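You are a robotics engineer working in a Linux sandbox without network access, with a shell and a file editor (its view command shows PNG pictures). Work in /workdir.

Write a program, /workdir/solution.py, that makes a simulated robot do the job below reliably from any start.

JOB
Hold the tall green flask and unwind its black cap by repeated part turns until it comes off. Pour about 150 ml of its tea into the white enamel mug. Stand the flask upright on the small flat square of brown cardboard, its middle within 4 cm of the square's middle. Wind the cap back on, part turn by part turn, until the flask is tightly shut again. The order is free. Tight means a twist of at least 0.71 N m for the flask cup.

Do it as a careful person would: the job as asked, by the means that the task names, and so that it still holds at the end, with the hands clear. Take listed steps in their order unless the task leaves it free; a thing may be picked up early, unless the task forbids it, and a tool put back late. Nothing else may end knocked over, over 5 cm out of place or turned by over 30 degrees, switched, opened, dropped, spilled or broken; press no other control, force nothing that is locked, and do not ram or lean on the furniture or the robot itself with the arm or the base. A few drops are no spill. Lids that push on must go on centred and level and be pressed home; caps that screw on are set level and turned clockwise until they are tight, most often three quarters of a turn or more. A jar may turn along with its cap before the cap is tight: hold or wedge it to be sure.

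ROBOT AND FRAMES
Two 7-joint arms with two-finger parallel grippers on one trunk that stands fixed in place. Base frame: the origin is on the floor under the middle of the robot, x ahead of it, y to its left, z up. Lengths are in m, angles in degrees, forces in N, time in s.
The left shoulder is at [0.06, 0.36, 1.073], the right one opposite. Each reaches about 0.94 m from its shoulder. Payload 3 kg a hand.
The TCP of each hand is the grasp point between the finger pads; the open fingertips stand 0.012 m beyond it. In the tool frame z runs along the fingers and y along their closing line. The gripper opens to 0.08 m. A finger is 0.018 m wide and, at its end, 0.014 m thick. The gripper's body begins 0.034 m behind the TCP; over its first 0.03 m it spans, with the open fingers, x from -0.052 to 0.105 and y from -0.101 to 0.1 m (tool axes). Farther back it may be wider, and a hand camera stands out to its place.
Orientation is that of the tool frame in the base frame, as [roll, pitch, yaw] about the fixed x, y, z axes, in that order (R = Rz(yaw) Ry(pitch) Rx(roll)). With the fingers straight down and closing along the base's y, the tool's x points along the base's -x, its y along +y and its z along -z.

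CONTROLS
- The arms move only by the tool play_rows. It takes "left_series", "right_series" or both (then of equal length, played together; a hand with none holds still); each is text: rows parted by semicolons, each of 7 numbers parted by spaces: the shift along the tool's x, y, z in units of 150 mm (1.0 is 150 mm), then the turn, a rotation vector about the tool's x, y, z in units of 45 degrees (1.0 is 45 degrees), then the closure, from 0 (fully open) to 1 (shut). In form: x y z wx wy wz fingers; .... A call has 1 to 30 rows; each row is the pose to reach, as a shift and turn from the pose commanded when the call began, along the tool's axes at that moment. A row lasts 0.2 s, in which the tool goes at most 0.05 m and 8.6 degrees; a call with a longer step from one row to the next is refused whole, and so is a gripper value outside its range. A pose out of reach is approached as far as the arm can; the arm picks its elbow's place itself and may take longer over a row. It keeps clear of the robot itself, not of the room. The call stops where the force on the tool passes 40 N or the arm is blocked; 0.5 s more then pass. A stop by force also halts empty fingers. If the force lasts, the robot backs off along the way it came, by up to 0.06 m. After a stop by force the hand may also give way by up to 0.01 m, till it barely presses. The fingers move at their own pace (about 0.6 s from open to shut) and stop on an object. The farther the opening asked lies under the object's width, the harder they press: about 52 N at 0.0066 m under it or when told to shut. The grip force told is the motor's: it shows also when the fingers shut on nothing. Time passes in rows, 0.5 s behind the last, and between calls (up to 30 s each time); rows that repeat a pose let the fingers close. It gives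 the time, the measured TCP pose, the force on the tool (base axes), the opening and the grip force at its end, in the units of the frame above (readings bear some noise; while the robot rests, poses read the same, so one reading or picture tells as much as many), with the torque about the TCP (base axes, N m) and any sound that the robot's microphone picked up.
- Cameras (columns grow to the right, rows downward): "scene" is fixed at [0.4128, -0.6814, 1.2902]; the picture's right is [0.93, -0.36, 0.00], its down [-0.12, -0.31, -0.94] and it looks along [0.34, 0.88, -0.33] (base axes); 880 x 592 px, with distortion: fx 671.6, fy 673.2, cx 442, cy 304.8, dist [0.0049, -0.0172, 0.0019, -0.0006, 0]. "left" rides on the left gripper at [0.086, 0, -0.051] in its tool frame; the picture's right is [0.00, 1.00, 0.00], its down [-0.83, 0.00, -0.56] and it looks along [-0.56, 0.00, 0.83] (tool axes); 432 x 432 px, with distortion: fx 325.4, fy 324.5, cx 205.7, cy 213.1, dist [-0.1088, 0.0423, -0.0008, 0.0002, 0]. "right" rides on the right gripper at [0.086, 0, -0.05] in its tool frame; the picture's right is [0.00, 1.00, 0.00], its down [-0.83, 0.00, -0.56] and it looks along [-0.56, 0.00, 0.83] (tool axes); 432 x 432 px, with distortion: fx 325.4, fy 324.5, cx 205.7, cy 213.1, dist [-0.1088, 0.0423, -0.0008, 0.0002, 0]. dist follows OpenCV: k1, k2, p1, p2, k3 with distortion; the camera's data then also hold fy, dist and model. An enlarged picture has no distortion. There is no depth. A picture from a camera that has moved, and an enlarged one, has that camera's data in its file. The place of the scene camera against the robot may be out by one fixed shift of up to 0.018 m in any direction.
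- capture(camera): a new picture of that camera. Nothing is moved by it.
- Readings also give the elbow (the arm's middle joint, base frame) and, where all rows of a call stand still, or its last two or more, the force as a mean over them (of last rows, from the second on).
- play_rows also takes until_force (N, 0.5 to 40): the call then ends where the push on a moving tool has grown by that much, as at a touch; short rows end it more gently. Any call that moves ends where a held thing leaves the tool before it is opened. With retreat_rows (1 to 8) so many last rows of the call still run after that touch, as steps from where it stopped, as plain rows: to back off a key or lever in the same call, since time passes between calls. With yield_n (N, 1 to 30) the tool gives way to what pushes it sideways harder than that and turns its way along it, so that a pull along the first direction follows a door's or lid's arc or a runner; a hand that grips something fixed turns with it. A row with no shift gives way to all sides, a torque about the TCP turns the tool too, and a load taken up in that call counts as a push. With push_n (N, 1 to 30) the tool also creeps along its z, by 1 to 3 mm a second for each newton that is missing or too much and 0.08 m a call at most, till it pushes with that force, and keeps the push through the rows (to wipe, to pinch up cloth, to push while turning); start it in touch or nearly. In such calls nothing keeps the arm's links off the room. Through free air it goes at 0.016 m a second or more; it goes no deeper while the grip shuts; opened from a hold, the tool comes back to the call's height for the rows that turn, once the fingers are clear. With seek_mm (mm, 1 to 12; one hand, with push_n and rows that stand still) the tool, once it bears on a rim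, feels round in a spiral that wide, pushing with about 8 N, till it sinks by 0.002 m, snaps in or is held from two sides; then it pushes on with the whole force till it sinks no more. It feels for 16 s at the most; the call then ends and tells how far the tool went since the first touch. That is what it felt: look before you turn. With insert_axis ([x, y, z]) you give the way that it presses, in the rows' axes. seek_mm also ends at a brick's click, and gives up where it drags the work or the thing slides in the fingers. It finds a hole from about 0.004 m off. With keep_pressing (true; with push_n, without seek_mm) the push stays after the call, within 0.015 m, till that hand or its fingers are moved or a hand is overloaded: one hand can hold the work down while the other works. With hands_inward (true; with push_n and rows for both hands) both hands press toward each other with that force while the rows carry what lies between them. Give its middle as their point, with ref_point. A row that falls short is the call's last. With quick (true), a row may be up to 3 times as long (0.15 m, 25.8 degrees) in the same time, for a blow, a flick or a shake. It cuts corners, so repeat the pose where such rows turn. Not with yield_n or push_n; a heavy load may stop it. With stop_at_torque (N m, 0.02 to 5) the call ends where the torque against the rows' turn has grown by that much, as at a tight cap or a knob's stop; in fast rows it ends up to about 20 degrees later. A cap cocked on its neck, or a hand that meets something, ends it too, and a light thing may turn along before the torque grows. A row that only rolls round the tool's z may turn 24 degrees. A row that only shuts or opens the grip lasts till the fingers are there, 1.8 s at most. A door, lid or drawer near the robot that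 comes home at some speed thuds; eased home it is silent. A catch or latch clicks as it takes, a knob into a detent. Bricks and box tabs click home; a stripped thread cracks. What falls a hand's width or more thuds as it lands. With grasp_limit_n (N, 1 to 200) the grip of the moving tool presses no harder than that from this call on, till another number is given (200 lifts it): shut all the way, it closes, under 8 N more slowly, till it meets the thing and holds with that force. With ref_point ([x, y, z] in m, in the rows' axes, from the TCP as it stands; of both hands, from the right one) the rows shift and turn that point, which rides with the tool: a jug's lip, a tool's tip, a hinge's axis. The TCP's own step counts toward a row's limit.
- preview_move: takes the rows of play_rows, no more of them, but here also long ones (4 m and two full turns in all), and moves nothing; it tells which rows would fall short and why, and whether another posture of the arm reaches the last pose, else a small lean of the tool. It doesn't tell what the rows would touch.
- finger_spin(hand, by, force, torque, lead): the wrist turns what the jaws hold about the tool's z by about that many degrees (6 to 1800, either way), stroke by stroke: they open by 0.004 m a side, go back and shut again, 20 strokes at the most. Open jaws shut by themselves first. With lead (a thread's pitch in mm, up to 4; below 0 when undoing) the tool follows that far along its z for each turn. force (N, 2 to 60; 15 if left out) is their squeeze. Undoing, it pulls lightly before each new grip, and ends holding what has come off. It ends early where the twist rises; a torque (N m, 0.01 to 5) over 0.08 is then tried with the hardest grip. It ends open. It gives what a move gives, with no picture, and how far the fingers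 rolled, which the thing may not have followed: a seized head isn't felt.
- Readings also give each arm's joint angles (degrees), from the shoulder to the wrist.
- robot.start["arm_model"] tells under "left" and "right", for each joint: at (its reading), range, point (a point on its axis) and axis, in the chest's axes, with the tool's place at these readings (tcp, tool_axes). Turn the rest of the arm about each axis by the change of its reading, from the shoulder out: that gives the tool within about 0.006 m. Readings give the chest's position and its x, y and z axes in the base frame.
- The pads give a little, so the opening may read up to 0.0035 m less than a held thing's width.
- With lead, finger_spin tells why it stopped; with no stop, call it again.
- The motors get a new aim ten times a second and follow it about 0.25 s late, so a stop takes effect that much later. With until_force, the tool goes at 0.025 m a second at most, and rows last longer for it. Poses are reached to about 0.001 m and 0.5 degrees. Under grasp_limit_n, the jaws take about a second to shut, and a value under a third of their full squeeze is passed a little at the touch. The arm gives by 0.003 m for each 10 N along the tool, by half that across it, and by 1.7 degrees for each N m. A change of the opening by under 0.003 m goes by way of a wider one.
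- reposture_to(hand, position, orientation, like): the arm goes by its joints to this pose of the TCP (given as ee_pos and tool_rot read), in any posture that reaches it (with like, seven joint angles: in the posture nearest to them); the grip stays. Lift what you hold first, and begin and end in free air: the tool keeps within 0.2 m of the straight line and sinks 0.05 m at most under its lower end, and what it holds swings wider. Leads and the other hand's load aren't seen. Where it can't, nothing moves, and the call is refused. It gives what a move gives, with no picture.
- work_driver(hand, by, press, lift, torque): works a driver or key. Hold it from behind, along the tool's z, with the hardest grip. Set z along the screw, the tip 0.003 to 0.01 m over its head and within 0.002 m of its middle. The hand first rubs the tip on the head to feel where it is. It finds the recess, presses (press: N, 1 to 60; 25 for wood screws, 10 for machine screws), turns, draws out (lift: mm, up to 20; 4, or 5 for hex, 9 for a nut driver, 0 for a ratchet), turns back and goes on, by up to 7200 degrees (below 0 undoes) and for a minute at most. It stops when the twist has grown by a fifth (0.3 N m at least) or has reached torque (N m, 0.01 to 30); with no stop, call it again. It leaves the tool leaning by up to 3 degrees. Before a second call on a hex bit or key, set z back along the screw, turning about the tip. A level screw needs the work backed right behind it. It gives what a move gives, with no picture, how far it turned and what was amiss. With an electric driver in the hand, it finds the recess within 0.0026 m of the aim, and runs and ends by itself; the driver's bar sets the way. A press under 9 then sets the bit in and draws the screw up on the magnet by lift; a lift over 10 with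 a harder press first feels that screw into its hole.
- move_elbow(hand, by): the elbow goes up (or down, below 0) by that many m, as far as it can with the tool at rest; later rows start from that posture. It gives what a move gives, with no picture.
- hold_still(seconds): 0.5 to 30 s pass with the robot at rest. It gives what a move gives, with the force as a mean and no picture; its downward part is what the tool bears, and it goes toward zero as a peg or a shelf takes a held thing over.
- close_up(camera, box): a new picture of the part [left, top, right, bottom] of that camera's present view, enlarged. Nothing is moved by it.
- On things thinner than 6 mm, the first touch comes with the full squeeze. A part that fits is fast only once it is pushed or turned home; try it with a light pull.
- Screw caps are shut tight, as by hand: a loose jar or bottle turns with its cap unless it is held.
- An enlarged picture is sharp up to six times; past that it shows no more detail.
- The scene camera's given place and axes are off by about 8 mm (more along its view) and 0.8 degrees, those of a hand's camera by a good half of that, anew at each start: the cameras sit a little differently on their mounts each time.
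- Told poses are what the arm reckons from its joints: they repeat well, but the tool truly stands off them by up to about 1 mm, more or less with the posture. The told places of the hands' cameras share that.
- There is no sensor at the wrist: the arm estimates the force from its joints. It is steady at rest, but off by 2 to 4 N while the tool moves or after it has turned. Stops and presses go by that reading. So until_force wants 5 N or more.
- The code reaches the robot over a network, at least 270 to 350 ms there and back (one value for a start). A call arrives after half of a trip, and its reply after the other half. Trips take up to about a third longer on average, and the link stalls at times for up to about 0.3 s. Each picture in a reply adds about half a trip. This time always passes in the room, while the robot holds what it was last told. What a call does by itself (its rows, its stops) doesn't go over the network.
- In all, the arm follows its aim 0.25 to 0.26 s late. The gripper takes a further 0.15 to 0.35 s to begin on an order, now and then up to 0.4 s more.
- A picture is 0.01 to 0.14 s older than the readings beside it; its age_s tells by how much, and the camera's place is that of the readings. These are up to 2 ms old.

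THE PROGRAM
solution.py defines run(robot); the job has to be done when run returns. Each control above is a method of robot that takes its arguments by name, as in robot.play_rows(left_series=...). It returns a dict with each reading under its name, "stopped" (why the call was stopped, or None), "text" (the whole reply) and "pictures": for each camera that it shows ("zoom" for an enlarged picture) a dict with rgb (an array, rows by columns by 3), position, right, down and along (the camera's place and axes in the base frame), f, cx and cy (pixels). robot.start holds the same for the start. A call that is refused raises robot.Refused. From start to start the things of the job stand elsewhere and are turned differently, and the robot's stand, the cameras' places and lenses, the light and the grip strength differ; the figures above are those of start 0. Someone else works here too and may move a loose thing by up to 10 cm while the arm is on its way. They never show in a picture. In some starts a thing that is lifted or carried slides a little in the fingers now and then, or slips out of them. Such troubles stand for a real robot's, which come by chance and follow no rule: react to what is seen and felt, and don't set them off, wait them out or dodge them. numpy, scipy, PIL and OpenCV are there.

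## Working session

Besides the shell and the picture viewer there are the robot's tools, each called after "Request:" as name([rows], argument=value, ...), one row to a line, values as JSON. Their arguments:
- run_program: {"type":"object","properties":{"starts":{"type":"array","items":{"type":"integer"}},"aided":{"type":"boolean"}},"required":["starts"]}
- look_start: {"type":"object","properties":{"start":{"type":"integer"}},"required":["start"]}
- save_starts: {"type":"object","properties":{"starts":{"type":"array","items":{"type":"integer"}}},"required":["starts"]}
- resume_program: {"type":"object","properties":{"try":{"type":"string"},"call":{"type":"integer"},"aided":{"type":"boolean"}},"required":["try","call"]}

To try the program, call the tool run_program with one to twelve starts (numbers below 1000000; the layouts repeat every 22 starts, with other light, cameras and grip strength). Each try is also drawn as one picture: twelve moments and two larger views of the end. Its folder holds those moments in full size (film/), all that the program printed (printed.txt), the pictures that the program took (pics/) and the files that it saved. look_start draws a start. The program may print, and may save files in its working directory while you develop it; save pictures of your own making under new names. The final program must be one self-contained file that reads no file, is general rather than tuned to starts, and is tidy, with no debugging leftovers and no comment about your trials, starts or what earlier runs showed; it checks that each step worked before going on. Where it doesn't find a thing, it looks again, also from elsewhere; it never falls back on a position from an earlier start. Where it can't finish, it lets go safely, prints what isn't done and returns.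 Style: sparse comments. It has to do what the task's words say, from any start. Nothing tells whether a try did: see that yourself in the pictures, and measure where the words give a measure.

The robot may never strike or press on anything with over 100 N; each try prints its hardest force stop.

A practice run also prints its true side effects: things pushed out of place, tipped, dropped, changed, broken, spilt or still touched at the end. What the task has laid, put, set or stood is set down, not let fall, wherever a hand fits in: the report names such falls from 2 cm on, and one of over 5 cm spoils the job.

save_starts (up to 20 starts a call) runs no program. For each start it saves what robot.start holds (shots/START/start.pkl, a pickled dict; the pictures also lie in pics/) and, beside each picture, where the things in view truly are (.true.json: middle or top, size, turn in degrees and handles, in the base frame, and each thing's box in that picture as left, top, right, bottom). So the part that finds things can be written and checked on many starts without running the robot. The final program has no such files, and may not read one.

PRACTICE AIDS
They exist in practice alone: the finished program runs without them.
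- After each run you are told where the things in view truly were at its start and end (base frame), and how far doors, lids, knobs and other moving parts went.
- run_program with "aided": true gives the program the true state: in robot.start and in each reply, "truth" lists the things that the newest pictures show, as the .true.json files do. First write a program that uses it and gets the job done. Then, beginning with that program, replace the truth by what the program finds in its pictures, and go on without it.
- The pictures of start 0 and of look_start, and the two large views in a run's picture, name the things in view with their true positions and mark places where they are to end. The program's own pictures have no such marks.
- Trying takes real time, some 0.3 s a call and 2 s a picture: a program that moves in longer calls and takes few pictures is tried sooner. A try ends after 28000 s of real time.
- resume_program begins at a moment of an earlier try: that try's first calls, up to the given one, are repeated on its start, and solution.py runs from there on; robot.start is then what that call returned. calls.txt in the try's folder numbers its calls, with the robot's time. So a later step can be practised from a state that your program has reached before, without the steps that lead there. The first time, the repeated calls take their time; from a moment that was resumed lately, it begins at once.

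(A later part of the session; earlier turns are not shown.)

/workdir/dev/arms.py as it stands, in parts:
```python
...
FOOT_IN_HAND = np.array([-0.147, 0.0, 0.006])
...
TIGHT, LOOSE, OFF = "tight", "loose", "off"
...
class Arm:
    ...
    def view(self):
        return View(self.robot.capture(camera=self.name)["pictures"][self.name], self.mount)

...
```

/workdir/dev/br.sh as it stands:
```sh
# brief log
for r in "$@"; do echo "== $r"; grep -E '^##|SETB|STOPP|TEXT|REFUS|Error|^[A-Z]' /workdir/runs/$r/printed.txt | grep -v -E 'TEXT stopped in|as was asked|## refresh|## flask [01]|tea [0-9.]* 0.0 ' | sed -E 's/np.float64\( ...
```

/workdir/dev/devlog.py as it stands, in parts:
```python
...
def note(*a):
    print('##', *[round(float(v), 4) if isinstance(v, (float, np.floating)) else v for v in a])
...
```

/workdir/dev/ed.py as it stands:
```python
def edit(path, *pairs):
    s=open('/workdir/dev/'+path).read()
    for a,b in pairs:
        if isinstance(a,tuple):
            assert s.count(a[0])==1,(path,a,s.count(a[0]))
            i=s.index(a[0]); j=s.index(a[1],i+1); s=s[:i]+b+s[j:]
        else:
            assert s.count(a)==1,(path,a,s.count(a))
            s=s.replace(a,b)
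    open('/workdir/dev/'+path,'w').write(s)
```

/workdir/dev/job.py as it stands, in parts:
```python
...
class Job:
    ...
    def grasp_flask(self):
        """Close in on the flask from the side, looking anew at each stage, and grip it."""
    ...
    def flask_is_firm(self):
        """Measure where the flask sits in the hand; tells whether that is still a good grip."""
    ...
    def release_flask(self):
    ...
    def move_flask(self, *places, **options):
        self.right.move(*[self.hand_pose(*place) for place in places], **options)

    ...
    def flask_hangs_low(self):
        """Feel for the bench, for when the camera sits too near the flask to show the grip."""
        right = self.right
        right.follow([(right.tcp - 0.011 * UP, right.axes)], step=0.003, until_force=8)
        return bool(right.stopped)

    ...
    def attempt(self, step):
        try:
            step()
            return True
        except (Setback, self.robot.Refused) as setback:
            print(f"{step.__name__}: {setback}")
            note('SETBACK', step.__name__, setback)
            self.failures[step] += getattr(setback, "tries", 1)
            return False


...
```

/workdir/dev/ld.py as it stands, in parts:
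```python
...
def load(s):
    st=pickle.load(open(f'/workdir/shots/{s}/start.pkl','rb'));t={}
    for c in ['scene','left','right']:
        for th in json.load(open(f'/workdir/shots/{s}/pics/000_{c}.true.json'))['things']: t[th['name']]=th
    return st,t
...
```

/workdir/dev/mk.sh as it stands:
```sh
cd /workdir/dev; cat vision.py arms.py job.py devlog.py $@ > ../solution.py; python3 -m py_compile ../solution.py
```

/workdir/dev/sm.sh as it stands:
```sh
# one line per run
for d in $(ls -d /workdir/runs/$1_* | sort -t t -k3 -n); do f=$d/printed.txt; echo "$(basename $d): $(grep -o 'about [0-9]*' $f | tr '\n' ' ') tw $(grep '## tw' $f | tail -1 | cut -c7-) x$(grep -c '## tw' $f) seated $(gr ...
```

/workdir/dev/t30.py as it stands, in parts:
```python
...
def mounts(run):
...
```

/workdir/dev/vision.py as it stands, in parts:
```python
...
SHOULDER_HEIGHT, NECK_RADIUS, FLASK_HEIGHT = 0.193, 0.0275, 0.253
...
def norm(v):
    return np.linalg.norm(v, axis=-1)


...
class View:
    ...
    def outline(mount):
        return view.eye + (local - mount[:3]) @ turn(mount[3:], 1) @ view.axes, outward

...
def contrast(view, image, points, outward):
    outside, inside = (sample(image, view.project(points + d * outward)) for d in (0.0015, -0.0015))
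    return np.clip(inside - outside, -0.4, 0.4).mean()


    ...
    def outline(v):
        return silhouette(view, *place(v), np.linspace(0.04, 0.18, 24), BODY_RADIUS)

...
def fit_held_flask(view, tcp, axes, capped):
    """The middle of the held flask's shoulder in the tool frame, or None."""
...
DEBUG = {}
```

View /workdir/pics/a.png

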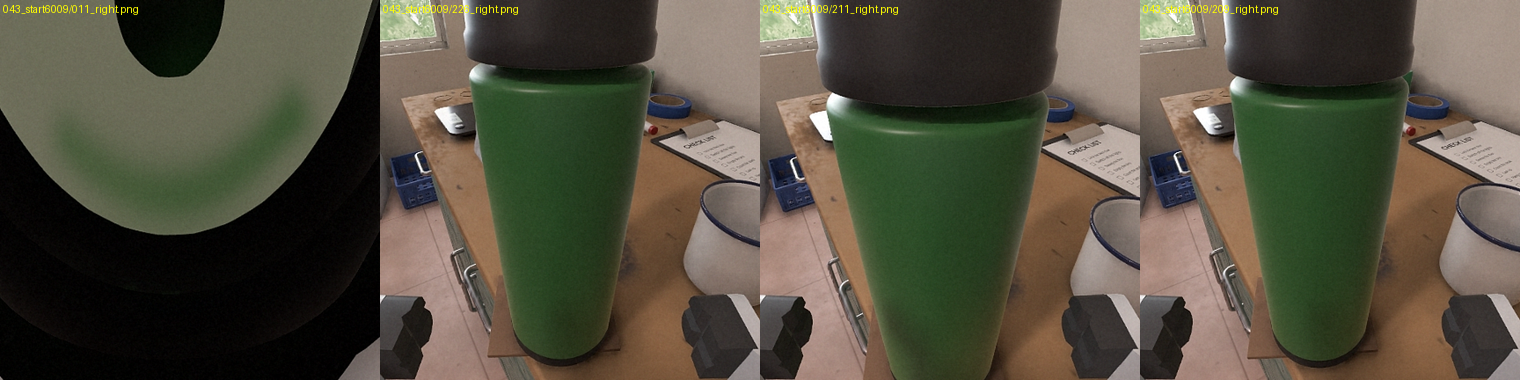

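```bash
cd /workdir/dev; cat > t36.py <<'E'
import glob,re,numpy as np,sys
np.set_printoptions(precision=2,suppress=True,linewidth=200)
rows=[]
for f in sorted(glob.glob('/workdir/runs/0[2-9]*/printed.txt')):
    run=f.split('/')[3]
    if run[:3]<'027': continue
    capped=True;tr=None
    for l in open(f):
        if 'TRUE vacuum' in l and 'inhand' in l: tr=[float(v) for v in l.split('inhand')[1].strip(' []\n').split()]
        if l.startswith('## pull') and float(l.split()[2])>0.0033: capped=False
        if l.startswith('## seated'): capped=True
        m=re.match(r'## held \[(.*)\] (\S+) (\S+)',l)
        if m and tr: rows.append((run,capped,*[float(v) for v in m[1].split()],float(m[2]),float(m[3]),*tr))
N=np.array([r[0] for r in rows]);A=np.array([r[1:] for r in rows],float)
cap=A[:,0]>0;off=np.hypot(A[:,1]-46,A[:,3]-6);sh,co=A[:,4],A[:,5];slid=np.hypot(A[:,6]+19,A[:,8]-5)>8
print(len(A),len(set(N)))
for c in(True,False):
    for name,m in(('firm, read firm',~slid&(off<9)),('firm, read slid',~slid&(off>=9)),('slid, read slid',slid&(off>=9)),('slid, read firm',slid&(off<9))):
        m=m&(cap==c)
        if m.any(): print('capped' if c else 'open',name,m.sum(),'share',np.percentile(sh[m],[0,1,5,50,95,100]),'contrast',np.percentile(co[m],[0,1,5,50,95,100]))
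for r in sorted(set(N)):
    m=(N==r)&~slid
    if co[m].min()<0.15 or sh[m].min()<0.55 or off[m].max()>8:
        print(r,*[f"| {'cap' if c else 'open'} n{k.sum()} sh {sh[k].min():.2f}/{np.median(sh[k]):.2f} co {co[k].min():.2f}/{np.median(co[k]):.2f}/{co[k].max():.2f} off {np.median(off[k]):.1f}/{off[k].max():.1f}" for c in(True,False) for k in [m&(cap==c)] if k.any()])
E
python3 t36.py; grep -n "def flask_is_firm" -A22 job.py; grep -n "def present_flask" -A22 job.py; grep -n "note('held'" -B3 -A2 vision.py
```

```text
1556 79
capped firm, read firm 726 share [0.   0.   0.51 0.84 0.95 0.97] contrast [0.02 0.02 0.06 0.25 0.3  0.33]
capped firm, read slid 67 share [0.   0.   0.   0.29 0.59 0.69] contrast [-0.01  0.    0.01  0.06  0.09  0.22]
capped slid, read slid 37 share [0.   0.   0.   0.28 0.8  0.85] contrast [0.   0.   0.01 0.05 0.27 0.32]
capped slid, read firm 4 share [0.   0.   0.   0.46 0.95 0.95] contrast [0.05 0.05 0.05 0.15 0.29 0.3 ]
open firm, read firm 689 share [0.   0.3  0.48 0.76 0.88 0.96] contrast [0.05 0.08 0.1  0.3  0.34 0.36]
open firm, read slid 7 share [0.   0.01 0.04 0.19 0.32 0.34] contrast [0.01 0.01 0.02 0.06 0.12 0.13]
open slid, read slid 11 share [0.65 0.66 0.68 0.76 0.88 0.91] contrast [0.25 0.25 0.25 0.33 0.36 0.36]
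open slid, read firm 15 share [0.26 0.26 0.26 0.83 0.9  0.93] contrast [0.08 0.08 0.09 0.32 0.34 0.34]
027_start4 | cap n13 sh 0.77/0.82 co 0.26/0.28/0.29 off 2.1/3.4 | open n9 sh 0.43/0.59 co 0.25/0.30/0.31 off 2.6/3.4
028_start1 | cap n1 sh 0.86/0.86 co 0.25/0.25/0.25 off 1.2/1.2 | open n11 sh 0.46/0.72 co 0.23/0.29/0.30 off 3.0/3.8
028_start12 | cap n8 sh 0.87/0.87 co 0.17/0.18/0.19 off 1.8/2.1 | open n3 sh 0.44/0.48 co 0.12/0.13/0.13 off 0.2/0.2
029_start10 | cap n11 sh 0.00/0.00 co 0.07/0.07/0.13 off 18.0/18.0 | open n10 sh 0.33/0.70 co 0.11/0.12/0.14 off 0.9/5.7
029_start18 | cap n11 sh 0.76/0.78 co 0.22/0.22/0.27 off 2.5/5.2 | open n3 sh 0.50/0.54 co 0.25/0.26/0.26 off 1.2/1.5
029_start9 | cap n9 sh 0.79/0.81 co 0.21/0.23/0.25 off 1.0/7.3 | open n15 sh 0.24/0.65 co 0.13/0.18/0.27 off 3.8/41.1
031_start130555 | cap n9 sh 0.79/0.85 co 0.22/0.25/0.26 off 1.7/6.3 | open n13 sh 0.34/0.74 co 0.09/0.26/0.32 off 2.8/21.9
039_start1001 | cap n7 sh 0.68/0.70 co 0.25/0.25/0.27 off 1.9/2.1 | open n13 sh 0.52/0.78 co 0.24/0.27/0.29 off 0.5/0.7
039_start2011 | cap n12 sh 0.00/0.43 co 0.06/0.07/0.13 off 4.5/6.3 | open n12 sh 0.00/0.48 co 0.07/0.10/0.11 off 3.1/4.0
039_start2042 | cap n7 sh 0.00/0.31 co 0.01/0.02/0.04 off 13.6/36.1
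039_start2087 | cap n10 sh 0.00/0.00 co 0.03/0.04/0.08 off 14.0/18.1 | open n11 sh 0.41/0.48 co 0.09/0.10/0.16 off 1.5/3.9
039_start2088 | cap n7 sh 0.51/0.56 co 0.04/0.06/0.10 off 1.9/2.1 | open n9 sh 0.68/0.78 co 0.21/0.23/0.24 off 0.9/1.2
040_start2024 | cap n9 sh 0.00/0.72 co 0.09/0.14/0.21 off 1.5/4.5 | open n9 sh 0.62/0.72 co 0.17/0.20/0.21 off 0.8/1.8
040_start2042 | cap n10 sh 0.00/0.11 co 0.02/0.02/0.03 off 7.2/17.1 | open n12 sh 0.37/0.61 co 0.08/0.10/0.11 off 2.5/5.7
040_start2087 | cap n10 sh 0.00/0.00 co 0.03/0.04/0.09 off 14.1/16.1 | open n16 sh 0.21/0.41 co 0.08/0.09/0.10 off 1.2/4.3
040_start3002 | cap n9 sh 0.00/0.00 co 0.02/0.07/0.19 off 16.0/16.0 | open n11 sh 0.00/0.19 co 0.01/0.06/0.08 off 8.1/24.9
042_start4003 | cap n10 sh 0.42/0.73 co 0.11/0.22/0.24 off 3.2/10.5 | open n9 sh 0.77/0.84 co 0.25/0.31/0.32 off 2.2/3.5
042_start4017 | cap n11 sh 0.51/0.56 co 0.03/0.04/0.07 off 3.4/4.8 | open n8 sh 0.83/0.86 co 0.23/0.27/0.30 off 4.9/5.1
043_start6006 | cap n14 sh 0.00/0.83 co -0.01/0.23/0.25 off 2.2/21.7 | open n12 sh 0.67/0.77 co 0.20/0.23/0.25 off 1.1/4.4
043_start6009 | cap n35 sh 0.00/0.48 co 0.01/0.06/0.09 off 10.2/22.8
043_start6013 | cap n9 sh 0.77/0.82 co 0.21/0.23/0.25 off 3.0/3.2 | open n9 sh 0.48/0.63 co 0.29/0.32/0.34 off 2.0/2.4
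154:    def flask_is_firm(self):
155-        """Measure where the flask sits in the hand; tells whether that is still a good grip."""
156-        right = self.right
157-        if not right.holding:
158-            return False
159-        shoulder = fit_held_flask(right.view(), right.tcp, right.axes, self.cap != OFF)
160-        note('held', *DEBUG['held'])
161-        if shoulder is None:
162-            return not self.grip_seen
163-        self.foot_in_hand, self.grip_seen = shoulder * [1, 0, 1] - [SHOULDER_HEIGHT, 0, 0], True
164-        return norm(self.foot_in_hand - FOOT_IN_HAND) < 0.009
165-
166-    def secure_flask(self):
167-        if not self.flask_is_firm():
168-            self.release_flask()
169-            self.grasp_flask()
170-
171-    def release_flask(self):
172-        right = self.right
173-        if right.holding:
174-            self.tip(0)
175-            self.flask = np.r_[self.foot[:2], BENCH_Z]
176-            self.set_down(self.flask)
221:    def present_flask(self):
222-        """Rest the flask on the bench, leaning as far as the left hand needs to reach its top."""
223-        if apart(self.foot, self.station) > 0.012:
224-            self.carry(self.station)
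225-        self.set_down(np.r_[self.foot[:2], self.station[2]])
226-        note('rest', self.station[2] - self.foot[2])
227-        foot, upright = self.foot, side_axes(self.station)
228-        hinge = level(bearing(SHOULDERS["left"] - foot) + 90)
229-        for lean in range(0, 25, 2):
230-            place = foot + 0.0007 * lean * UP, turn(hinge, lean) @ upright
231-            if stretch("left", *self.cap_pose(CAP_CLEAR, 0, *place)) < MOST_STRETCH:
232-                break
233-        note('lean', lean)
234-        if lean:
235-            self.move_flask(place)
236-        if not self.flask_is_firm():
237-            raise Slip("the flask slid in the fingers")
238-        return self.foot, self.right.axes
239-
240-    # The cap
241-
242-    @staticmethod
243-    def cap_pose(above, roll, foot, frame):
```

```bash
cd /workdir/dev; grep -n "DEBUG\['held'\]" -B2 -A2 vision.py; grep -n "grip_seen\|flask_is_firm" job.py; cd ..; for r in 6003 6006; do W=100 sh dev/br.sh 043_start$r | sed 's/held \[[^]]*\] [0-9. -]*|//g;s/flask 2[^|]*|//g' | grep "STEP tighten\|STEP uncap" | cut -c1-520; done
```

```text
256-                 for z in np.arange(-0.002, 0.018, 0.002)), key=lambda v: contrast(view, image, *outline(v)))
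257-    middle, share = fit_outline(view, image, outline, start, 0.01, (12, 8, 5), 0.04)
258:    DEBUG['held'] = (middle * 1000).round(1), round(float(share), 2), round(float(contrast(view, image, *outline(middle))), 2)
259-    return middle if share > 0.4 else None
260-
10:        self.foot_in_hand, self.grip_seen = FOOT_IN_HAND, False
151:        self.foot_in_hand, self.grip_seen = FOOT_IN_HAND, False
152:        self.flask_is_firm()
154:    def flask_is_firm(self):
162:            return not self.grip_seen
163:        self.foot_in_hand, self.grip_seen = shoulder * [1, 0, 1] - [SHOULDER_HEIGHT, 0, 0], True
167:        if not self.flask_is_firm():
202:                if not self.flask_is_firm() or (not self.grip_seen and self.flask_hangs_low()):
236:        if not self.flask_is_firm():
307:        self.flask_is_firm()
549:            if not self.flask_is_firm():
STEP uncap [ 0.6 -0.13 0.8 ] [ 0.748 -0.132 0.879] [0.694 0.016 0.804]|rest 0.0001|lean 0|pull 0.0018|pull 0.0019|pull 0.0014|pull 0.0019|pull 0.0054|seat [ 0.2413 -0.0003 0.001 ]
STEP tighten [ 0.6077 -0.1337 0.8 ] [ 0.7454 -0.1335 0.881 ] [0.694 0.016 0.804]| STOPPED stopped in row 6 (left hand): the torque grew by the amount asked; the commanded pose is no|tw 0.12|tw 0.01|tw 0.01|tw 0.0|tw 0.13|tw 0.11|tw 0.16|tw 0.16|tw 0.16|tw 0.24|SETBACK tighten the cap is not tight
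STEP tighten [ 0.6077 -0.1337 0.8 ] [ 0.7454 -0.1335 0.881 ] [0.694 0.016 0.804]|rest 0.0007|lean 0| STOPPED stopped in row 2 (left hand): the torque grew by the amount asked; the commanded pose is no|tw 0.41|tw 0.7|tw 0.8|tw 0.9|tw 1.09|tw 1.05|tw 1.23
STEP uncap [0.84 0.02 0.8 ] [ 0.842 -0.084 0.879] [ 0.704 -0.076 0.804]|SETBACK uncap the flask slid in the fingers
STEP uncap [0.8442 0.012 0.8 ] [ 0.842 -0.084 0.879] [ 0.704 -0.076 0.804]|rest 0.0007|lean 6|pull 0.0021|pull 0.0023|pull 0.0057|SETBACK uncap the cap does not come clear of the neck
STEP uncap [0.8154 0.0173 0.8 ] [ 0.842 -0.084 0.879] [ 0.704 -0.076 0.804]|rest -0.0025|lean 6|pull 0.0018|pull 0.0018|pull 0.0045|seat [ 0.2421 0.002 -0.0012]
STEP tighten [0.8154 0.0173 0.8 ] [ 0.8488 -0.0835 0.8803] [ 0.704 -0.076 0.804]| STOPPED stopped in row 4 (left hand): the torque grew by the amount asked; the commanded pose is no|tw 0.33|tw 1.03|tw 1.1|tw 1.16
```

```bash
cd /workdir/dev && python3 - <<'E'
from ed import edit
edit('vision.py',('''    return middle if share > 0.4 else None
''','''    plain = not capped or contrast(view, image, *outline(middle)) > 0.11
    return middle if plain and share > 0.4 else None
'''))
edit('job.py',('''        self.foot_in_hand, self.grip_seen = FOOT_IN_HAND, False
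        self.cap,''','''        self.foot_in_hand, self.grip_in_doubt = FOOT_IN_HAND, False
        self.cap,'''),
(('''        self.foot_in_hand, self.grip_seen = FOOT_IN_HAND, False
''','    def release_flask'),'''        self.foot_in_hand, self.grip_in_doubt = FOOT_IN_HAND, False
        self.flask_has_slid()

    def flask_has_slid(self):
        """Measure where the flask sits in the hand; tells whether it has slid, None if that is not to be seen."""
        right = self.right
        if not right.holding:
            return True
        shoulder = fit_held_flask(right.view(), right.tcp, right.axes, self.cap != OFF)
        note('held', *DEBUG['held'])
        if shoulder is None:
            return None
        self.foot_in_hand = shoulder * [1, 0, 1] - [SHOULDER_HEIGHT, 0, 0]
        return norm(self.foot_in_hand - FOOT_IN_HAND) > 0.009

    def secure_flask(self):
        slid = self.flask_has_slid()
        if slid or (slid is None and self.grip_in_doubt):
            self.release_flask()
            self.grasp_flask()

'''),
('''                if not self.flask_is_firm() or (not self.grip_seen and self.flask_hangs_low()):
''','''                slid = self.flask_has_slid()
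                if slid or (slid is None and self.flask_hangs_low()):
'''),
('''            self.move_flask(place)
        if not self.flask_is_firm():''','''            self.move_flask(place)
        if self.flask_has_slid():'''),
('''OFF, 0
        self.flask_is_firm()''','''OFF, 0
        self.flask_has_slid()'''),
('''            if not self.flask_is_firm():''','''            if self.flask_has_slid():'''),
('''            self.failures[step] += getattr(setback, "tries", 1)
''','''            self.failures[step] += getattr(setback, "tries", 1)
            self.grip_in_doubt = True
'''))
E
grep -n "flask_is_firm\|grip_seen" job.py; sh mk.sh; cat > t37.py <<'E'
from vision import *
from ld import *
from t30 import mounts
import sys
def gap(m):
    # how far the near cap wall lies along the view, straight ahead of the eye (mm)
    C=np.array([[0,1,0],[-0.829,0,-0.559],[-0.559,0,0.829]])
    return 1000*(m[:3]@C)[[0,2]]
for r in ['043_start6009','040_start2042','040_start2087','040_start3002','039_start2011','039_start2088','029_start10','042_start4017','040_start2024','028_start12','042_start4003','043_start6013']:
    m=mounts(r)['right'][0];print(r,(m[:3]*1000).round(1),gap(m).round(1))
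R=[]
for s in sorted(int(d) for d in os.listdir('/workdir/shots')):
    m=pickle.load(open(f'/workdir/shots/{s}/cal.pkl','rb'))['right'][0];R.append([s,*m[:3]*1000,*gap(m)])
R=np.array(R);print(R[np.argsort(-R[:,5])][:22].round(1))
E
python3 t37.py
```

```text
043_start6009 [ 2.  -0.5 15.3] [-8.2 12.9]
040_start2042 [ 4.4 -3.1 14.9] [-5.7 14.1]
040_start2087 [-2.2 -2.4  9.2] [-3.2  9. ]
040_start3002 [-1.7 -2.6  9.6] [-3.3  9.4]
039_start2011 [-3.1 -1.3  9.2] [-4.1  8.3]
039_start2088 [ 2.2 -6.1  2.6] [3.6 5.6]
029_start10 [ 2.7 -4.1  8.8] [-1.5  9.6]
042_start4017 [-2.9 -5.8  3.4] [2.9 6. ]
040_start2024 [-1.2 -1.7  7.6] [-2.9  7.3]
028_start12 [-1.1  2.2 10.3] [-7.6  7.3]
042_start4003 [-2.8 -2.3  3.5] [-0.   4.2]
043_start6013 [ 0.5 -0.5 -3.8] [ 2.6 -2.8]
[[2042.     3.6   -3.5   15.4   -5.7   14.7]
 [  10.     2.5   -4.4    9.7   -1.7   10.5]
 [2087.    -2.5   -2.8    9.5   -3.     9.4]
 [2011.    -3.1   -2.3    9.4   -3.4    9. ]
 [2099.     1.     0.2   10.1   -5.9    8.3]
 [  12.    -1.5    1.8   11.    -7.6    8.1]
 [2024.    -0.8   -1.9    8.5   -3.1    8.1]
 [  34.     3.    -0.2    9.5   -5.2    8. ]
 [2041.    -2.1    3.1   11.3   -8.9    7.7]
 [  20.    -4.2   -0.2    9.    -4.9    7.6]
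 [2036.    -1.1   -3.2    6.    -0.7    6.8]
 [2063.     3.5   -5.     4.6    1.6    6.6]
 [2085.    -2.4   -0.4    7.7   -3.9    6.6]
 [2088.     2.2   -6.8    2.9    4.     6.2]
 [2044.     0.2   -5.9    3.3    3.1    6. ]
 [2145.     1.4   -0.1    6.9   -3.8    5.8]
 [2014.    -0.7   -2.3    5.3   -1.     5.7]
 [2018.    -3.4   -0.1    6.6   -3.6    5.5]
 [  16.    -1.3   -2.2    5.2   -1.1    5.5]
 [2110.    -4.1   -2.8    4.4   -0.1    5.3]
 [2026.     2.2   -0.3    6.    -3.1    5.2]
 [  36.     0.1   -5.6    2.4    3.3    5.1]]
```

Request:
run_program(starts=[6009,2042,2087,3002,2011,34,2041,2036,2063,2044], aided=true)

```text
start 6009: the program ran to its end; ended at 227 s after 146 calls; force stops 0; side effects: none; picture: runs/044_start6009/film.png
truly, at the start (base frame, m): vacuum flask middle [0.854, 0.015, 0.926], turned -96.0 degrees; enamel mug middle [0.863, -0.135, 0.841], turned 0.0 degrees; cardboard scrap middle [0.695, -0.079, 0.802], turned 151.0 degrees; flask cup middle [0.854, 0.015, 1.032], turned -96.0 degrees; grey tongue panel middle [0.749, -0.24, 0.801], its own corners [[0.82, -0.266, 0.801], [0.82, -0.214, 0.801], [0.691, -0.206, 0.801], [0.691, -0.274, 0.801]], 100% lying open; grey tongue panel middle [0.75, -0.335, 0.801], its own corners [[0.822, -0.354, 0.801], [0.817, -0.302, 0.801], [0.688, -0.308, 0.801], [0.695, -0.375, 0.801]], 100% lying open; kitchen scale tare button middle [0.724, 0.325, 0.819], slid to -0.0 (shut 0.0, open 0.002); grey tongue panel middle [0.75, -0.43, 0.801], its own corners [[0.824, -0.441, 0.801], [0.813, -0.39, 0.801], [0.685, -0.41, 0.801], [0.699, -0.475, 0.801]], 100% lying open; open plastic bag middle [0.827, 0.167, 0.824]
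truly, at the end (base frame, m): vacuum flask middle [0.691, -0.085, 0.93], turned -95.0 degrees; enamel mug middle [0.863, -0.135, 0.841], turned 0.0 degrees; cardboard scrap middle [0.702, -0.086, 0.802], turned 151.0 degrees; flask cup middle [0.691, -0.085, 1.036], turned -52.0 degrees; grey tongue panel middle [0.749, -0.24, 0.801], its own corners [[0.82, -0.266, 0.801], [0.82, -0.214, 0.801], [0.691, -0.206, 0.801], [0.691, -0.274, 0.801]], 100% lying open; grey tongue panel middle [0.75, -0.335, 0.801], its own corners [[0.822, -0.354, 0.801], [0.817, -0.302, 0.801], [0.688, -0.308, 0.801], [0.695, -0.375, 0.801]], 100% lying open; grey tongue panel middle [0.75, -0.43, 0.801], its own corners [[0.824, -0.441, 0.801], [0.813, -0.39, 0.801], [0.685, -0.41, 0.801], [0.699, -0.475, 0.801]], 100% lying open; lot card middle [0.91, -0.2, 0.8], turned -90.0 degrees; kitchen scale tare button middle [0.724, 0.325, 0.819], slid to -0.0 (shut 0.0, open 0.002); open plastic bag middle [0.827, 0.167, 0.824]; right top drawer middle [0.835, -0.38, 0.664], slid to 0.0 (shut 0.0, open 0.33)
truly, parts that move: kitchen scale tare button slides from 0 (shut) to 2 (open) mm: -0 at the start, -0 to -0 on the way, -0 at the end; middle top drawer slides from 0 (shut) to 330 (open) mm: 0 at the start, 0 to 0 on the way, 0 at the end; right top drawer slides from 0 (shut) to 330 (open) mm: 0 at the start, 0 to 0 on the way, 0 at the end

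start 2042: the program ran to its end; ended at 244 s after 157 calls; force stops 0; side effects: none; picture: runs/044_start2042/film.png
truly, at the start (base frame, m): vacuum flask middle [0.646, -0.049, 0.926], turned -2.0 degrees; enamel mug middle [0.763, -0.185, 0.841], turned 0.0 degrees; cardboard scrap middle [0.604, -0.191, 0.802], turned -99.0 degrees; flask cup middle [0.646, -0.049, 1.032], turned -2.0 degrees
truly, at the end (base frame, m): vacuum flask middle [0.603, -0.194, 0.93], turned -15.0 degrees; enamel mug middle [0.763, -0.185, 0.841], turned 0.0 degrees; cardboard scrap middle [0.604, -0.191, 0.802], turned -99.0 degrees; flask cup middle [0.603, -0.194, 1.036], turned 33.0 degrees; grey tongue panel middle [0.649, -0.29, 0.801], its own corners [[0.72, -0.316, 0.801], [0.72, -0.264, 0.801], [0.591, -0.256, 0.801], [0.591, -0.324, 0.801]], 100% lying open; grey tongue panel middle [0.65, -0.385, 0.801], its own corners [[0.722, -0.404, 0.801], [0.717, -0.352, 0.801], [0.588, -0.358, 0.801], [0.595, -0.425, 0.801]], 100% lying open; grey tongue panel middle [0.65, -0.48, 0.801], its own corners [[0.724, -0.491, 0.801], [0.713, -0.44, 0.801], [0.585, -0.46, 0.801], [0.599, -0.525, 0.801]], 100% lying open; lot card middle [0.81, -0.25, 0.8], turned -90.0 degrees; open plastic bag middle [0.727, 0.117, 0.824]; kitchen scale tare button middle [0.624, 0.275, 0.819], slid to -0.0 (shut 0.0, open 0.002); right top drawer middle [0.735, -0.43, 0.664], slid to 0.0 (shut 0.0, open 0.33); rubber stamp middle [0.93, -0.295, 0.839], turned -90.0 degrees
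truly, parts that move: middle top drawer slides from 0 (shut) to 330 (open) mm: 0 at the start, 0 to 0 on the way, 0 at the end; right top drawer slides from 0 (shut) to 330 (open) mm: 0 at the start, 0 to 0 on the way, 0 at the end; kitchen scale tare button slides from 0 (shut) to 2 (open) mm: -0 at the start, -0 to -0 on the way, -0 at the end

start 2087: the program ran to its end; ended at 231 s after 146 calls; force stops 0; side effects: none; picture: runs/044_start2087/film.png
truly, at the start (base frame, m): vacuum flask middle [0.608, -0.135, 0.926], turned -72.0 degrees; enamel mug middle [0.763, -0.135, 0.841], turned 0.0 degrees; cardboard scrap middle [0.695, 0.013, 0.802], turned -166.0 degrees; flask cup middle [0.608, -0.135, 1.032], turned -72.0 degrees; open plastic bag middle [0.727, 0.167, 0.824]; kitchen scale tare button middle [0.624, 0.325, 0.819], slid to -0.0 (shut 0.0, open 0.002)
truly, at the end (base frame, m): vacuum flask middle [0.69, 0.014, 0.93], turned -65.0 degrees; enamel mug middle [0.763, -0.135, 0.841], turned 0.0 degrees; cardboard scrap middle [0.695, 0.011, 0.802], turned -166.0 degrees; flask cup middle [0.69, 0.014, 1.036], turned -17.0 degrees; grey tongue panel middle [0.649, -0.24, 0.801], its own corners [[0.72, -0.266, 0.801], [0.72, -0.214, 0.801], [0.591, -0.206, 0.801], [0.591, -0.274, 0.801]], 100% lying open; lot card middle [0.81, -0.2, 0.8], turned -90.0 degrees; grey tongue panel middle [0.65, -0.335, 0.801], its own corners [[0.722, -0.354, 0.801], [0.717, -0.302, 0.801], [0.588, -0.308, 0.801], [0.595, -0.375, 0.801]], 100% lying open; open plastic bag middle [0.727, 0.167, 0.824]; kitchen scale tare button middle [0.624, 0.325, 0.819], slid to -0.0 (shut 0.0, open 0.002); grey tongue panel middle [0.65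, -0.43, 0.801], its own corners [[0.724, -0.441, 0.801], [0.713, -0.39, 0.801], [0.585, -0.41, 0.801], [0.599, -0.475, 0.801]], 100% lying open; rubber stamp middle [0.93, -0.245, 0.839], turned -90.0 degrees; middle top drawer middle [0.734, 0.04, 0.664], slid to 0.0 (shut 0.0, open 0.33); kitchen scale middle [0.71, 0.38, 0.809], turned -90.0 degrees; ink pad middle [0.91, -0.36, 0.808], turned 0.0 degrees; right top drawer middle [0.735, -0.38, 0.664], slid to 0.0 (shut 0.0, open 0.33); clipboard middle [1.02, -0.04, 0.809], turned 0.0 degrees
truly, parts that move: kitchen scale tare button slides from 0 (shut) to 2 (open) mm: -0 at the start, -0 to -0 on the way, -0 at the end; right top drawer slides from 0 (shut) to 330 (open) mm: 0 at the start, 0 to 0 on the way, 0 at the end; middle top drawer slides from 0 (shut) to 330 (open) mm: 0 at the start, 0 to 0 on the way, 0 at the end

start 3002: the program ran to its end; ended at 206 s after 134 calls; force stops 0; side effects: none; picture: runs/044_start3002/film.png
truly, at the start (base frame, m): vacuum flask middle [0.779, -0.022, 0.926], turned -38.0 degrees; enamel mug middle [0.813, -0.135, 0.841], turned 0.0 degrees; cardboard scrap middle [0.654, -0.049, 0.802], turned -16.0 degrees; flask cup middle [0.779, -0.022, 1.032], turned -38.0 degrees; open plastic bag middle [0.777, 0.167, 0.824]; kitchen scale tare button middle [0.674, 0.325, 0.819], slid to -0.0 (shut 0.0, open 0.002); grey tongue panel middle [0.699, -0.24, 0.801], its own corners [[0.77, -0.266, 0.801], [0.77, -0.214, 0.801], [0.641, -0.206, 0.801], [0.641, -0.274, 0.801]], 100% lying open; grey tongue panel middle [0.7, -0.335, 0.801], its own corners [[0.772, -0.354, 0.801], [0.767, -0.302, 0.801], [0.638, -0.308, 0.801], [0.645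, -0.375, 0.801]], 100% lying open
truly, at the end (base frame, m): vacuum flask middle [0.653, -0.046, 0.93], turned -40.0 degrees; enamel mug middle [0.813, -0.135, 0.841], turned 0.0 degrees; cardboard scrap middle [0.655, -0.048, 0.802], turned -17.0 degrees; flask cup middle [0.653, -0.046, 1.036], turned 10.0 degrees; grey tongue panel middle [0.699, -0.24, 0.801], its own corners [[0.77, -0.266, 0.801], [0.77, -0.214, 0.801], [0.641, -0.206, 0.801], [0.641, -0.274, 0.801]], 100% lying open; grey tongue panel middle [0.7, -0.335, 0.801], its own corners [[0.772, -0.354, 0.801], [0.767, -0.302, 0.801], [0.638, -0.308, 0.801], [0.645, -0.375, 0.801]], 100% lying open; grey tongue panel middle [0.7, -0.43, 0.801], its own corners [[0.774, -0.441, 0.801], [0.763, -0.39, 0.801], [0.635, -0.41, 0.801], [0.649, -0.475, 0.801]], 100% lying open; lot card middle [0.86, -0.2, 0.8], turned -90.0 degrees; kitchen scale tare button middle [0.674, 0.325, 0.819], slid to -0.0 (shut 0.0, open 0.002); open plastic bag middle [0.777, 0.167, 0.824]; right top drawer middle [0.785, -0.38, 0.664], slid to 0.0 (shut 0.0, open 0.33); middle top drawer middle [0.784, 0.04, 0.664], slid to 0.0 (shut 0.0, open 0.33)
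truly, parts that move: kitchen scale tare button slides from 0 (shut) to 2 (open) mm: -0 at the start, -0 to -0 on the way, -0 at the end; middle top drawer slides from 0 (shut) to 330 (open) mm: 0 at the start, 0 to 0 on the way, 0 at the end; right top drawer slides from 0 (shut) to 330 (open) mm: 0 at the start, 0 to 0 on the way, 0 at the end

start 2011: the program ran to its end; ended at 210 s after 135 calls; force stops 0; side effects: none; picture: runs/044_start2011/film.png
truly, at the start (base frame, m): vacuum flask middle [0.623, -0.123, 0.926], turned 151.0 degrees; enamel mug middle [0.763, -0.135, 0.841], turned 0.0 degrees; cardboard scrap middle [0.649, 0.0, 0.802], turned 103.0 degrees; flask cup middle [0.623, -0.123, 1.032], turned 151.0 degrees; grey tongue panel middle [0.65, -0.43, 0.801], its own corners [[0.724, -0.441, 0.801], [0.713, -0.39, 0.801], [0.585, -0.41, 0.801], [0.599, -0.475, 0.801]], 100% lying open; grey tongue panel middle [0.65, -0.335, 0.801], its own corners [[0.722, -0.354, 0.801], [0.717, -0.302, 0.801], [0.588, -0.308, 0.801], [0.595, -0.375, 0.801]], 100% lying open; grey tongue panel middle [0.649, -0.24, 0.801], its own corners [[0.72, -0.266, 0.801], [0.72, -0.214, 0.801], [0.591, -0.206, 0.801], [0.591, -0.274, 0.801]], 100% lying open
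truly, at the end (base frame, m): vacuum flask middle [0.643, 0.0, 0.93], turned 161.0 degrees; enamel mug middle [0.763, -0.135, 0.841], turned 0.0 degrees; cardboard scrap middle [0.649, 0.001, 0.802], turned 103.0 degrees; flask cup middle [0.643, 0.0, 1.036], turned -151.0 degrees; grey tongue panel middle [0.649, -0.24, 0.801], its own corners [[0.72, -0.266, 0.801], [0.72, -0.214, 0.801], [0.591, -0.206, 0.801], [0.591, -0.274, 0.801]], 100% lying open; grey tongue panel middle [0.65, -0.335, 0.801], its own corners [[0.722, -0.354, 0.801], [0.717, -0.302, 0.801], [0.588, -0.308, 0.801], [0.595, -0.375, 0.801]], 100% lying open; lot card middle [0.81, -0.2, 0.8], turned -90.0 degrees; grey tongue panel middle [0.65, -0.43, 0.801], its own corners [[0.724, -0.441, 0.801], [0.713, -0.39, 0.801], [0.585, -0.41, 0.801], [0.599, -0.475, 0.801]], 100% lying open; kitchen scale tare button middle [0.624, 0.325, 0.819], slid to -0.0 (shut 0.0, open 0.002); open plastic bag middle [0.727, 0.167, 0.824]; rubber stamp middle [0.93, -0.245, 0.839], turned -90.0 degrees; middle top drawer middle [0.734, 0.04, 0.664], slid to 0.0 (shut 0.0, open 0.33); kitchen scale middle [0.71, 0.38, 0.809], turned -90.0 degrees; right top drawer middle [0.735, -0.38, 0.664], slid to 0.0 (shut 0.0, open 0.33); ink pad middle [0.91, -0.36, 0.808], turned 0.0 degrees
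truly, parts that move: right top drawer slides from 0 (shut) to 330 (open) mm: 0 at the start, 0 to 0 on the way, 0 at the end; middle top drawer slides from 0 (shut) to 330 (open) mm: 0 at the start, 0 to 0 on the way, 0 at the end; kitchen scale tare button slides from 0 (shut) to 2 (open) mm: -0 at the start, -0 to -0 on the way, -0 at the end

start 34: the program ran to its end; ended at 205 s after 128 calls; force stops 0; side effects: none; picture: runs/044_start34/film.png
truly, at the start (base frame, m): vacuum flask middle [0.729, -0.058, 0.926], turned -15.0 degrees; enamel mug middle [0.763, -0.185, 0.841], turned 0.0 degrees; cardboard scrap middle [0.591, -0.118, 0.802], turned -116.0 degrees; flask cup middle [0.729, -0.058, 1.032], turned -15.0 degrees; open plastic bag middle [0.727, 0.117, 0.824]; kitchen scale tare button middle [0.624, 0.275, 0.819], slid to -0.0 (shut 0.0, open 0.002); grey tongue panel middle [0.649, -0.29, 0.801], its own corners [[0.72, -0.316, 0.801], [0.72, -0.264, 0.801], [0.591, -0.256, 0.801], [0.591, -0.324, 0.801]], 100% lying open; grey tongue panel middle [0.65, -0.385, 0.801], its own corners [[0.722, -0.404, 0.801], [0.717, -0.352, 0.801], [0.588, -0.358, 0.801], [0.595, -0.425, 0.801]], 100% lying open; kitchen scale middle [0.71, 0.33, 0.809], turned -90.0 degrees
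truly, at the end (base frame, m): vacuum flask middle [0.591, -0.118, 0.93], turned -17.0 degrees; enamel mug middle [0.763, -0.185, 0.841], turned 0.0 degrees; cardboard scrap middle [0.593, -0.116, 0.802], turned -116.0 degrees; flask cup middle [0.591, -0.118, 1.036], turned 35.0 degrees; grey tongue panel middle [0.649, -0.29, 0.801], its own corners [[0.72, -0.316, 0.801], [0.72, -0.264, 0.801], [0.591, -0.256, 0.801], [0.591, -0.324, 0.801]], 100% lying open; grey tongue panel middle [0.65, -0.385, 0.801], its own corners [[0.722, -0.404, 0.801], [0.717, -0.352, 0.801], [0.588, -0.358, 0.801], [0.595, -0.425, 0.801]], 100% lying open; grey tongue panel middle [0.65, -0.48, 0.801], its own corners [[0.724, -0.491, 0.801], [0.713, -0.44, 0.801], [0.585, -0.46, 0.801], [0.599, -0.525, 0.801]], 100% lying open; lot card middle [0.81, -0.25, 0.8], turned -90.0 degrees; kitchen scale tare button middle [0.624, 0.275, 0.819], slid to -0.0 (shut 0.0, open 0.002); open plastic bag middle [0.727, 0.117, 0.824]; right top drawer middle [0.735, -0.43, 0.664], slid to 0.0 (shut 0.0, open 0.33)
truly, parts that move: kitchen scale tare button slides from 0 (shut) to 2 (open) mm: -0 at the start, -0 to -0 on the way, -0 at the end; middle top drawer slides from 0 (shut) to 330 (open) mm: 0 at the start, 0 to 0 on the way, 0 at the end; right top drawer slides from 0 (shut) to 330 (open) mm: 0 at the start, 0 to 0 on the way, 0 at the end

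start 2041: the program ran to its end; ended at 208 s after 139 calls; force stops 0; side effects: none; picture: runs/044_start2041/film.png
truly, at the start (base frame, m): vacuum flask middle [0.661, -0.12, 0.926], turned 168.0 degrees; enamel mug middle [0.813, -0.135, 0.841], turned 0.0 degrees; cardboard scrap middle [0.87, 0.007, 0.802], turned 171.0 degrees; flask cup middle [0.661, -0.12, 1.032], turned 168.0 degrees; kitchen scale tare button middle [0.674, 0.325, 0.819], slid to -0.0 (shut 0.0, open 0.002); open plastic bag middle [0.777, 0.167, 0.824]
truly, at the end (base frame, m): vacuum flask middle [0.864, 0.009, 0.93], turned 157.0 degrees; enamel mug middle [0.813, -0.135, 0.841], turned 0.0 degrees; cardboard scrap middle [0.87, 0.007, 0.802], turned 171.0 degrees; flask cup middle [0.864, 0.009, 1.036], turned -154.0 degrees; lot card middle [0.86, -0.2, 0.8], turned -90.0 degrees; grey tongue panel middle [0.699, -0.24, 0.801], its own corners [[0.77, -0.266, 0.801], [0.77, -0.214, 0.801], [0.641, -0.206, 0.801], [0.641, -0.274, 0.801]], 100% lying open; rubber stamp middle [0.98, -0.245, 0.839], turned -90.0 degrees; grey tongue panel middle [0.7, -0.335, 0.801], its own corners [[0.772, -0.354, 0.801], [0.767, -0.302, 0.801], [0.638, -0.308, 0.801], [0.645, -0.375, 0.801]], 100% lying open; open plastic bag middle [0.777, 0.167, 0.824]; kitchen scale tare button middle [0.674, 0.325, 0.819], slid to -0.0 (shut 0.0, open 0.002); kitchen scale middle [0.76, 0.38, 0.809], turned -90.0 degrees; middle top drawer middle [0.784, 0.04, 0.664], slid to 0.0 (shut 0.0, open 0.33); clipboard middle [1.07, -0.04, 0.809], turned 0.0 degrees; ink pad middle [0.96, -0.36, 0.808], turned 0.0 degrees; grey tongue panel middle [0.7, -0.43, 0.801], its own corners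 [[0.774, -0.441, 0.801], [0.763, -0.39, 0.801], [0.635, -0.41, 0.801], [0.649, -0.475, 0.801]], 100% lying open; marker pen middle [1.0, 0.2, 0.809], turned 80.0 degrees
truly, parts that move: kitchen scale tare button slides from 0 (shut) to 2 (open) mm: -0 at the start, -0 to -0 on the way, -0 at the end; right top drawer slides from 0 (shut) to 330 (open) mm: 0 at the start, 0 to 0 on the way, 0 at the end; middle top drawer slides from 0 (shut) to 330 (open) mm: 0 at the start, 0 to 0 on the way, 0 at the end

start 2036: the program ran to its end; ended at 196 s after 125 calls; force stops 0; side effects: none; picture: runs/044_start2036/film.png
truly, at the start (base frame, m): vacuum flask middle [0.729, -0.058, 0.926], turned -15.0 degrees; enamel mug middle [0.763, -0.185, 0.841], turned 0.0 degrees; cardboard scrap middle [0.591, -0.118, 0.802], turned -116.0 degrees; flask cup middle [0.729, -0.058, 1.032], turned -15.0 degrees; kitchen scale tare button middle [0.624, 0.275, 0.819], slid to -0.0 (shut 0.0, open 0.002)
truly, at the end (base frame, m): vacuum flask middle [0.59, -0.119, 0.93], turned -18.0 degrees; enamel mug middle [0.763, -0.185, 0.841], turned 0.0 degrees; cardboard scrap middle [0.592, -0.117, 0.802], turned -116.0 degrees; flask cup middle [0.59, -0.119, 1.036], turned 27.0 degrees; grey tongue panel middle [0.649, -0.29, 0.801], its own corners [[0.72, -0.316, 0.801], [0.72, -0.264, 0.801], [0.591, -0.256, 0.801], [0.591, -0.324, 0.801]], 100% lying open; grey tongue panel middle [0.65, -0.385, 0.801], its own corners [[0.722, -0.404, 0.801], [0.717, -0.352, 0.801], [0.588, -0.358, 0.801], [0.595, -0.425, 0.801]], 100% lying open; lot card middle [0.81, -0.25, 0.8], turned -90.0 degrees; kitchen scale tare button middle [0.624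, 0.275, 0.819], slid to -0.0 (shut 0.0, open 0.002); open plastic bag middle [0.727, 0.117, 0.824]; right top drawer middle [0.735, -0.43, 0.664], slid to 0.0 (shut 0.0, open 0.33)
truly, parts that move: kitchen scale tare button slides from 0 (shut) to 2 (open) mm: -0 at the start, -0 to -0 on the way, -0 at the end; middle top drawer slides from 0 (shut) to 330 (open) mm: 0 at the start, 0 to 0 on the way, 0 at the end; right top drawer slides from 0 (shut) to 330 (open) mm: 0 at the start, 0 to 0 on the way, 0 at the end

start 2063: the program ran to its end; ended at 230 s after 144 calls; force stops 0; side effects: none; picture: runs/044_start2063/film.png
truly, at the start (base frame, m): vacuum flask middle [0.661, -0.12, 0.926], turned 168.0 degrees; enamel mug middle [0.813, -0.135, 0.841], turned 0.0 degrees; cardboard scrap middle [0.87, 0.007, 0.802], turned 171.0 degrees; flask cup middle [0.661, -0.12, 1.032], turned 168.0 degrees
truly, at the end (base frame, m): vacuum flask middle [0.862, 0.004, 0.93], turned 158.0 degrees; enamel mug middle [0.813, -0.135, 0.841], turned 0.0 degrees; cardboard scrap middle [0.871, 0.008, 0.802], turned 171.0 degrees; flask cup middle [0.862, 0.004, 1.036], turned -155.0 degrees; lot card middle [0.86, -0.2, 0.8], turned -90.0 degrees; grey tongue panel middle [0.699, -0.24, 0.801], its own corners [[0.77, -0.266, 0.801], [0.77, -0.214, 0.801], [0.641, -0.206, 0.801], [0.641, -0.274, 0.801]], 100% lying open; rubber stamp middle [0.98, -0.245, 0.839], turned -90.0 degrees; grey tongue panel middle [0.7, -0.335, 0.801], its own corners [[0.772, -0.354, 0.801], [0.767, -0.302, 0.801], [0.638, -0.308, 0.801], [0.645, -0.375, 0.801]], 100% lying open; open plastic bag middle [0.777, 0.167, 0.824]; kitchen scale tare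 button middle [0.674, 0.325, 0.819], slid to -0.0 (shut 0.0, open 0.002); kitchen scale middle [0.76, 0.38, 0.809], turned -90.0 degrees; middle top drawer middle [0.784, 0.04, 0.664], slid to 0.0 (shut 0.0, open 0.33); clipboard middle [1.07, -0.04, 0.809], turned 0.0 degrees; ink pad middle [0.96, -0.36, 0.808], turned 0.0 degrees; grey tongue panel middle [0.7, -0.43, 0.801], its own corners [[0.774, -0.441, 0.801], [0.763, -0.39, 0.801], [0.635, -0.41, 0.801], [0.649, -0.475, 0.801]], 100% lying open; right top drawer middle [0.785, -0.38, 0.664], slid to 0.0 (shut 0.0, open 0.33)
truly, parts that move: right top drawer slides from 0 (shut) to 330 (open) mm: 0 at the start, 0 to 0 on the way, 0 at the end; middle top drawer slides from 0 (shut) to 330 (open) mm: 0 at the start, 0 to 0 on the way, 0 at the end; kitchen scale tare button slides from 0 (shut) to 2 (open) mm: -0 at the start, -0 to -0 on the way, -0 at the end

start 2044: the program ran to its end; ended at 213 s after 129 calls; force stops 0; side effects: none; picture: runs/044_start2044/film.png
truly, at the start (base frame, m): vacuum flask middle [0.574, -0.466, 0.926], turned -151.0 degrees; enamel mug middle [0.515, -0.564, 0.841], turned -45.0 degrees; cardboard scrap middle [0.45, -0.411, 0.802], turned 144.0 degrees; flask cup middle [0.574, -0.466, 1.032], turned -151.0 degrees
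truly, at the end (base frame, m): vacuum flask middle [0.449, -0.412, 0.93], turned -126.0 degrees; enamel mug middle [0.515, -0.564, 0.841], turned -45.0 degrees; cardboard scrap middle [0.451, -0.412, 0.802], turned 144.0 degrees; flask cup middle [0.449, -0.412, 1.036], turned -77.0 degrees; grey tongue panel middle [0.36, -0.558, 0.801], its own corners [[0.392, -0.626, 0.801], [0.429, -0.59, 0.801], [0.343, -0.493, 0.801], [0.295, -0.54, 0.801]], 100% lying open; grey tongue panel middle [0.293, -0.625, 0.801], its own corners [[0.332, -0.69, 0.801], [0.364, -0.649, 0.801], [0.269, -0.562, 0.801], [0.227, -0.614, 0.801]], 100% lying open; lot card middle [0.502, -0.643, 0.8], turned -135.0 degrees; grey tongue panel middle [0.226, -0.693, 0.801], its own corners [[0.271, -0.753, 0.801], [0.299, -0.709, 0.801], [0.195, -0.633, 0.801], [0.159, -0.689, 0.801]], 100% lying open; rubber stamp middle [0.555, -0.76, 0.839], turned -135.0 degrees; ink pad middle [0.46, -0.827, 0.808], turned -45.0 degrees; right top drawer middle [0.322, -0.718, 0.664], slid to 0.0 (shut 0.0, open 0.33); middle top drawer middle [0.618, -0.42, 0.664], slid to 0.0 (shut 0.0, open 0.33); open plastic bag middle [0.703, -0.325, 0.824]
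truly, parts that move: middle top drawer slides from 0 (shut) to 330 (open) mm: 0 at the start, 0 to 0 on the way, 0 at the end; kitchen scale tare button slides from 0 (shut) to 2 (open) mm: -0 at the start, -0 to -0 on the way, -0 at the end; right top drawer slides from 0 (shut) to 330 (open) mm: 0 at the start, 0 to 0 on the way, 0 at the end
```

```bash
cd /workdir; sh dev/sm.sh 044
```

```text
044_start34: about 150  tw 1.19 x6 seated 0.0489 -0.0008  
044_start2011: about 152  tw 1.19 x2 seated 0.0505 0.0005  
044_start2036: about 145  tw 1.26 x8 seated 0.0008  
044_start2041: about 145  tw 1.26 x11 seated -0.0014  
044_start2042: about 154  tw 1.19 x7 seated -0.0006  1 ## SETBACK uncap the flask slid in the fingers|
044_start2044: about 150  tw 1.18 x9 seated -0.001  
044_start2063: about 157  tw 1.17 x11 seated -0.0007  
044_start2087: about 150  tw 1.23 x6 seated -0.0001  
044_start3002: about 147  tw 1.18 x8 seated 0.0004  
044_start6009: about 157  tw 1.32 x8 seated -0.0008  
```

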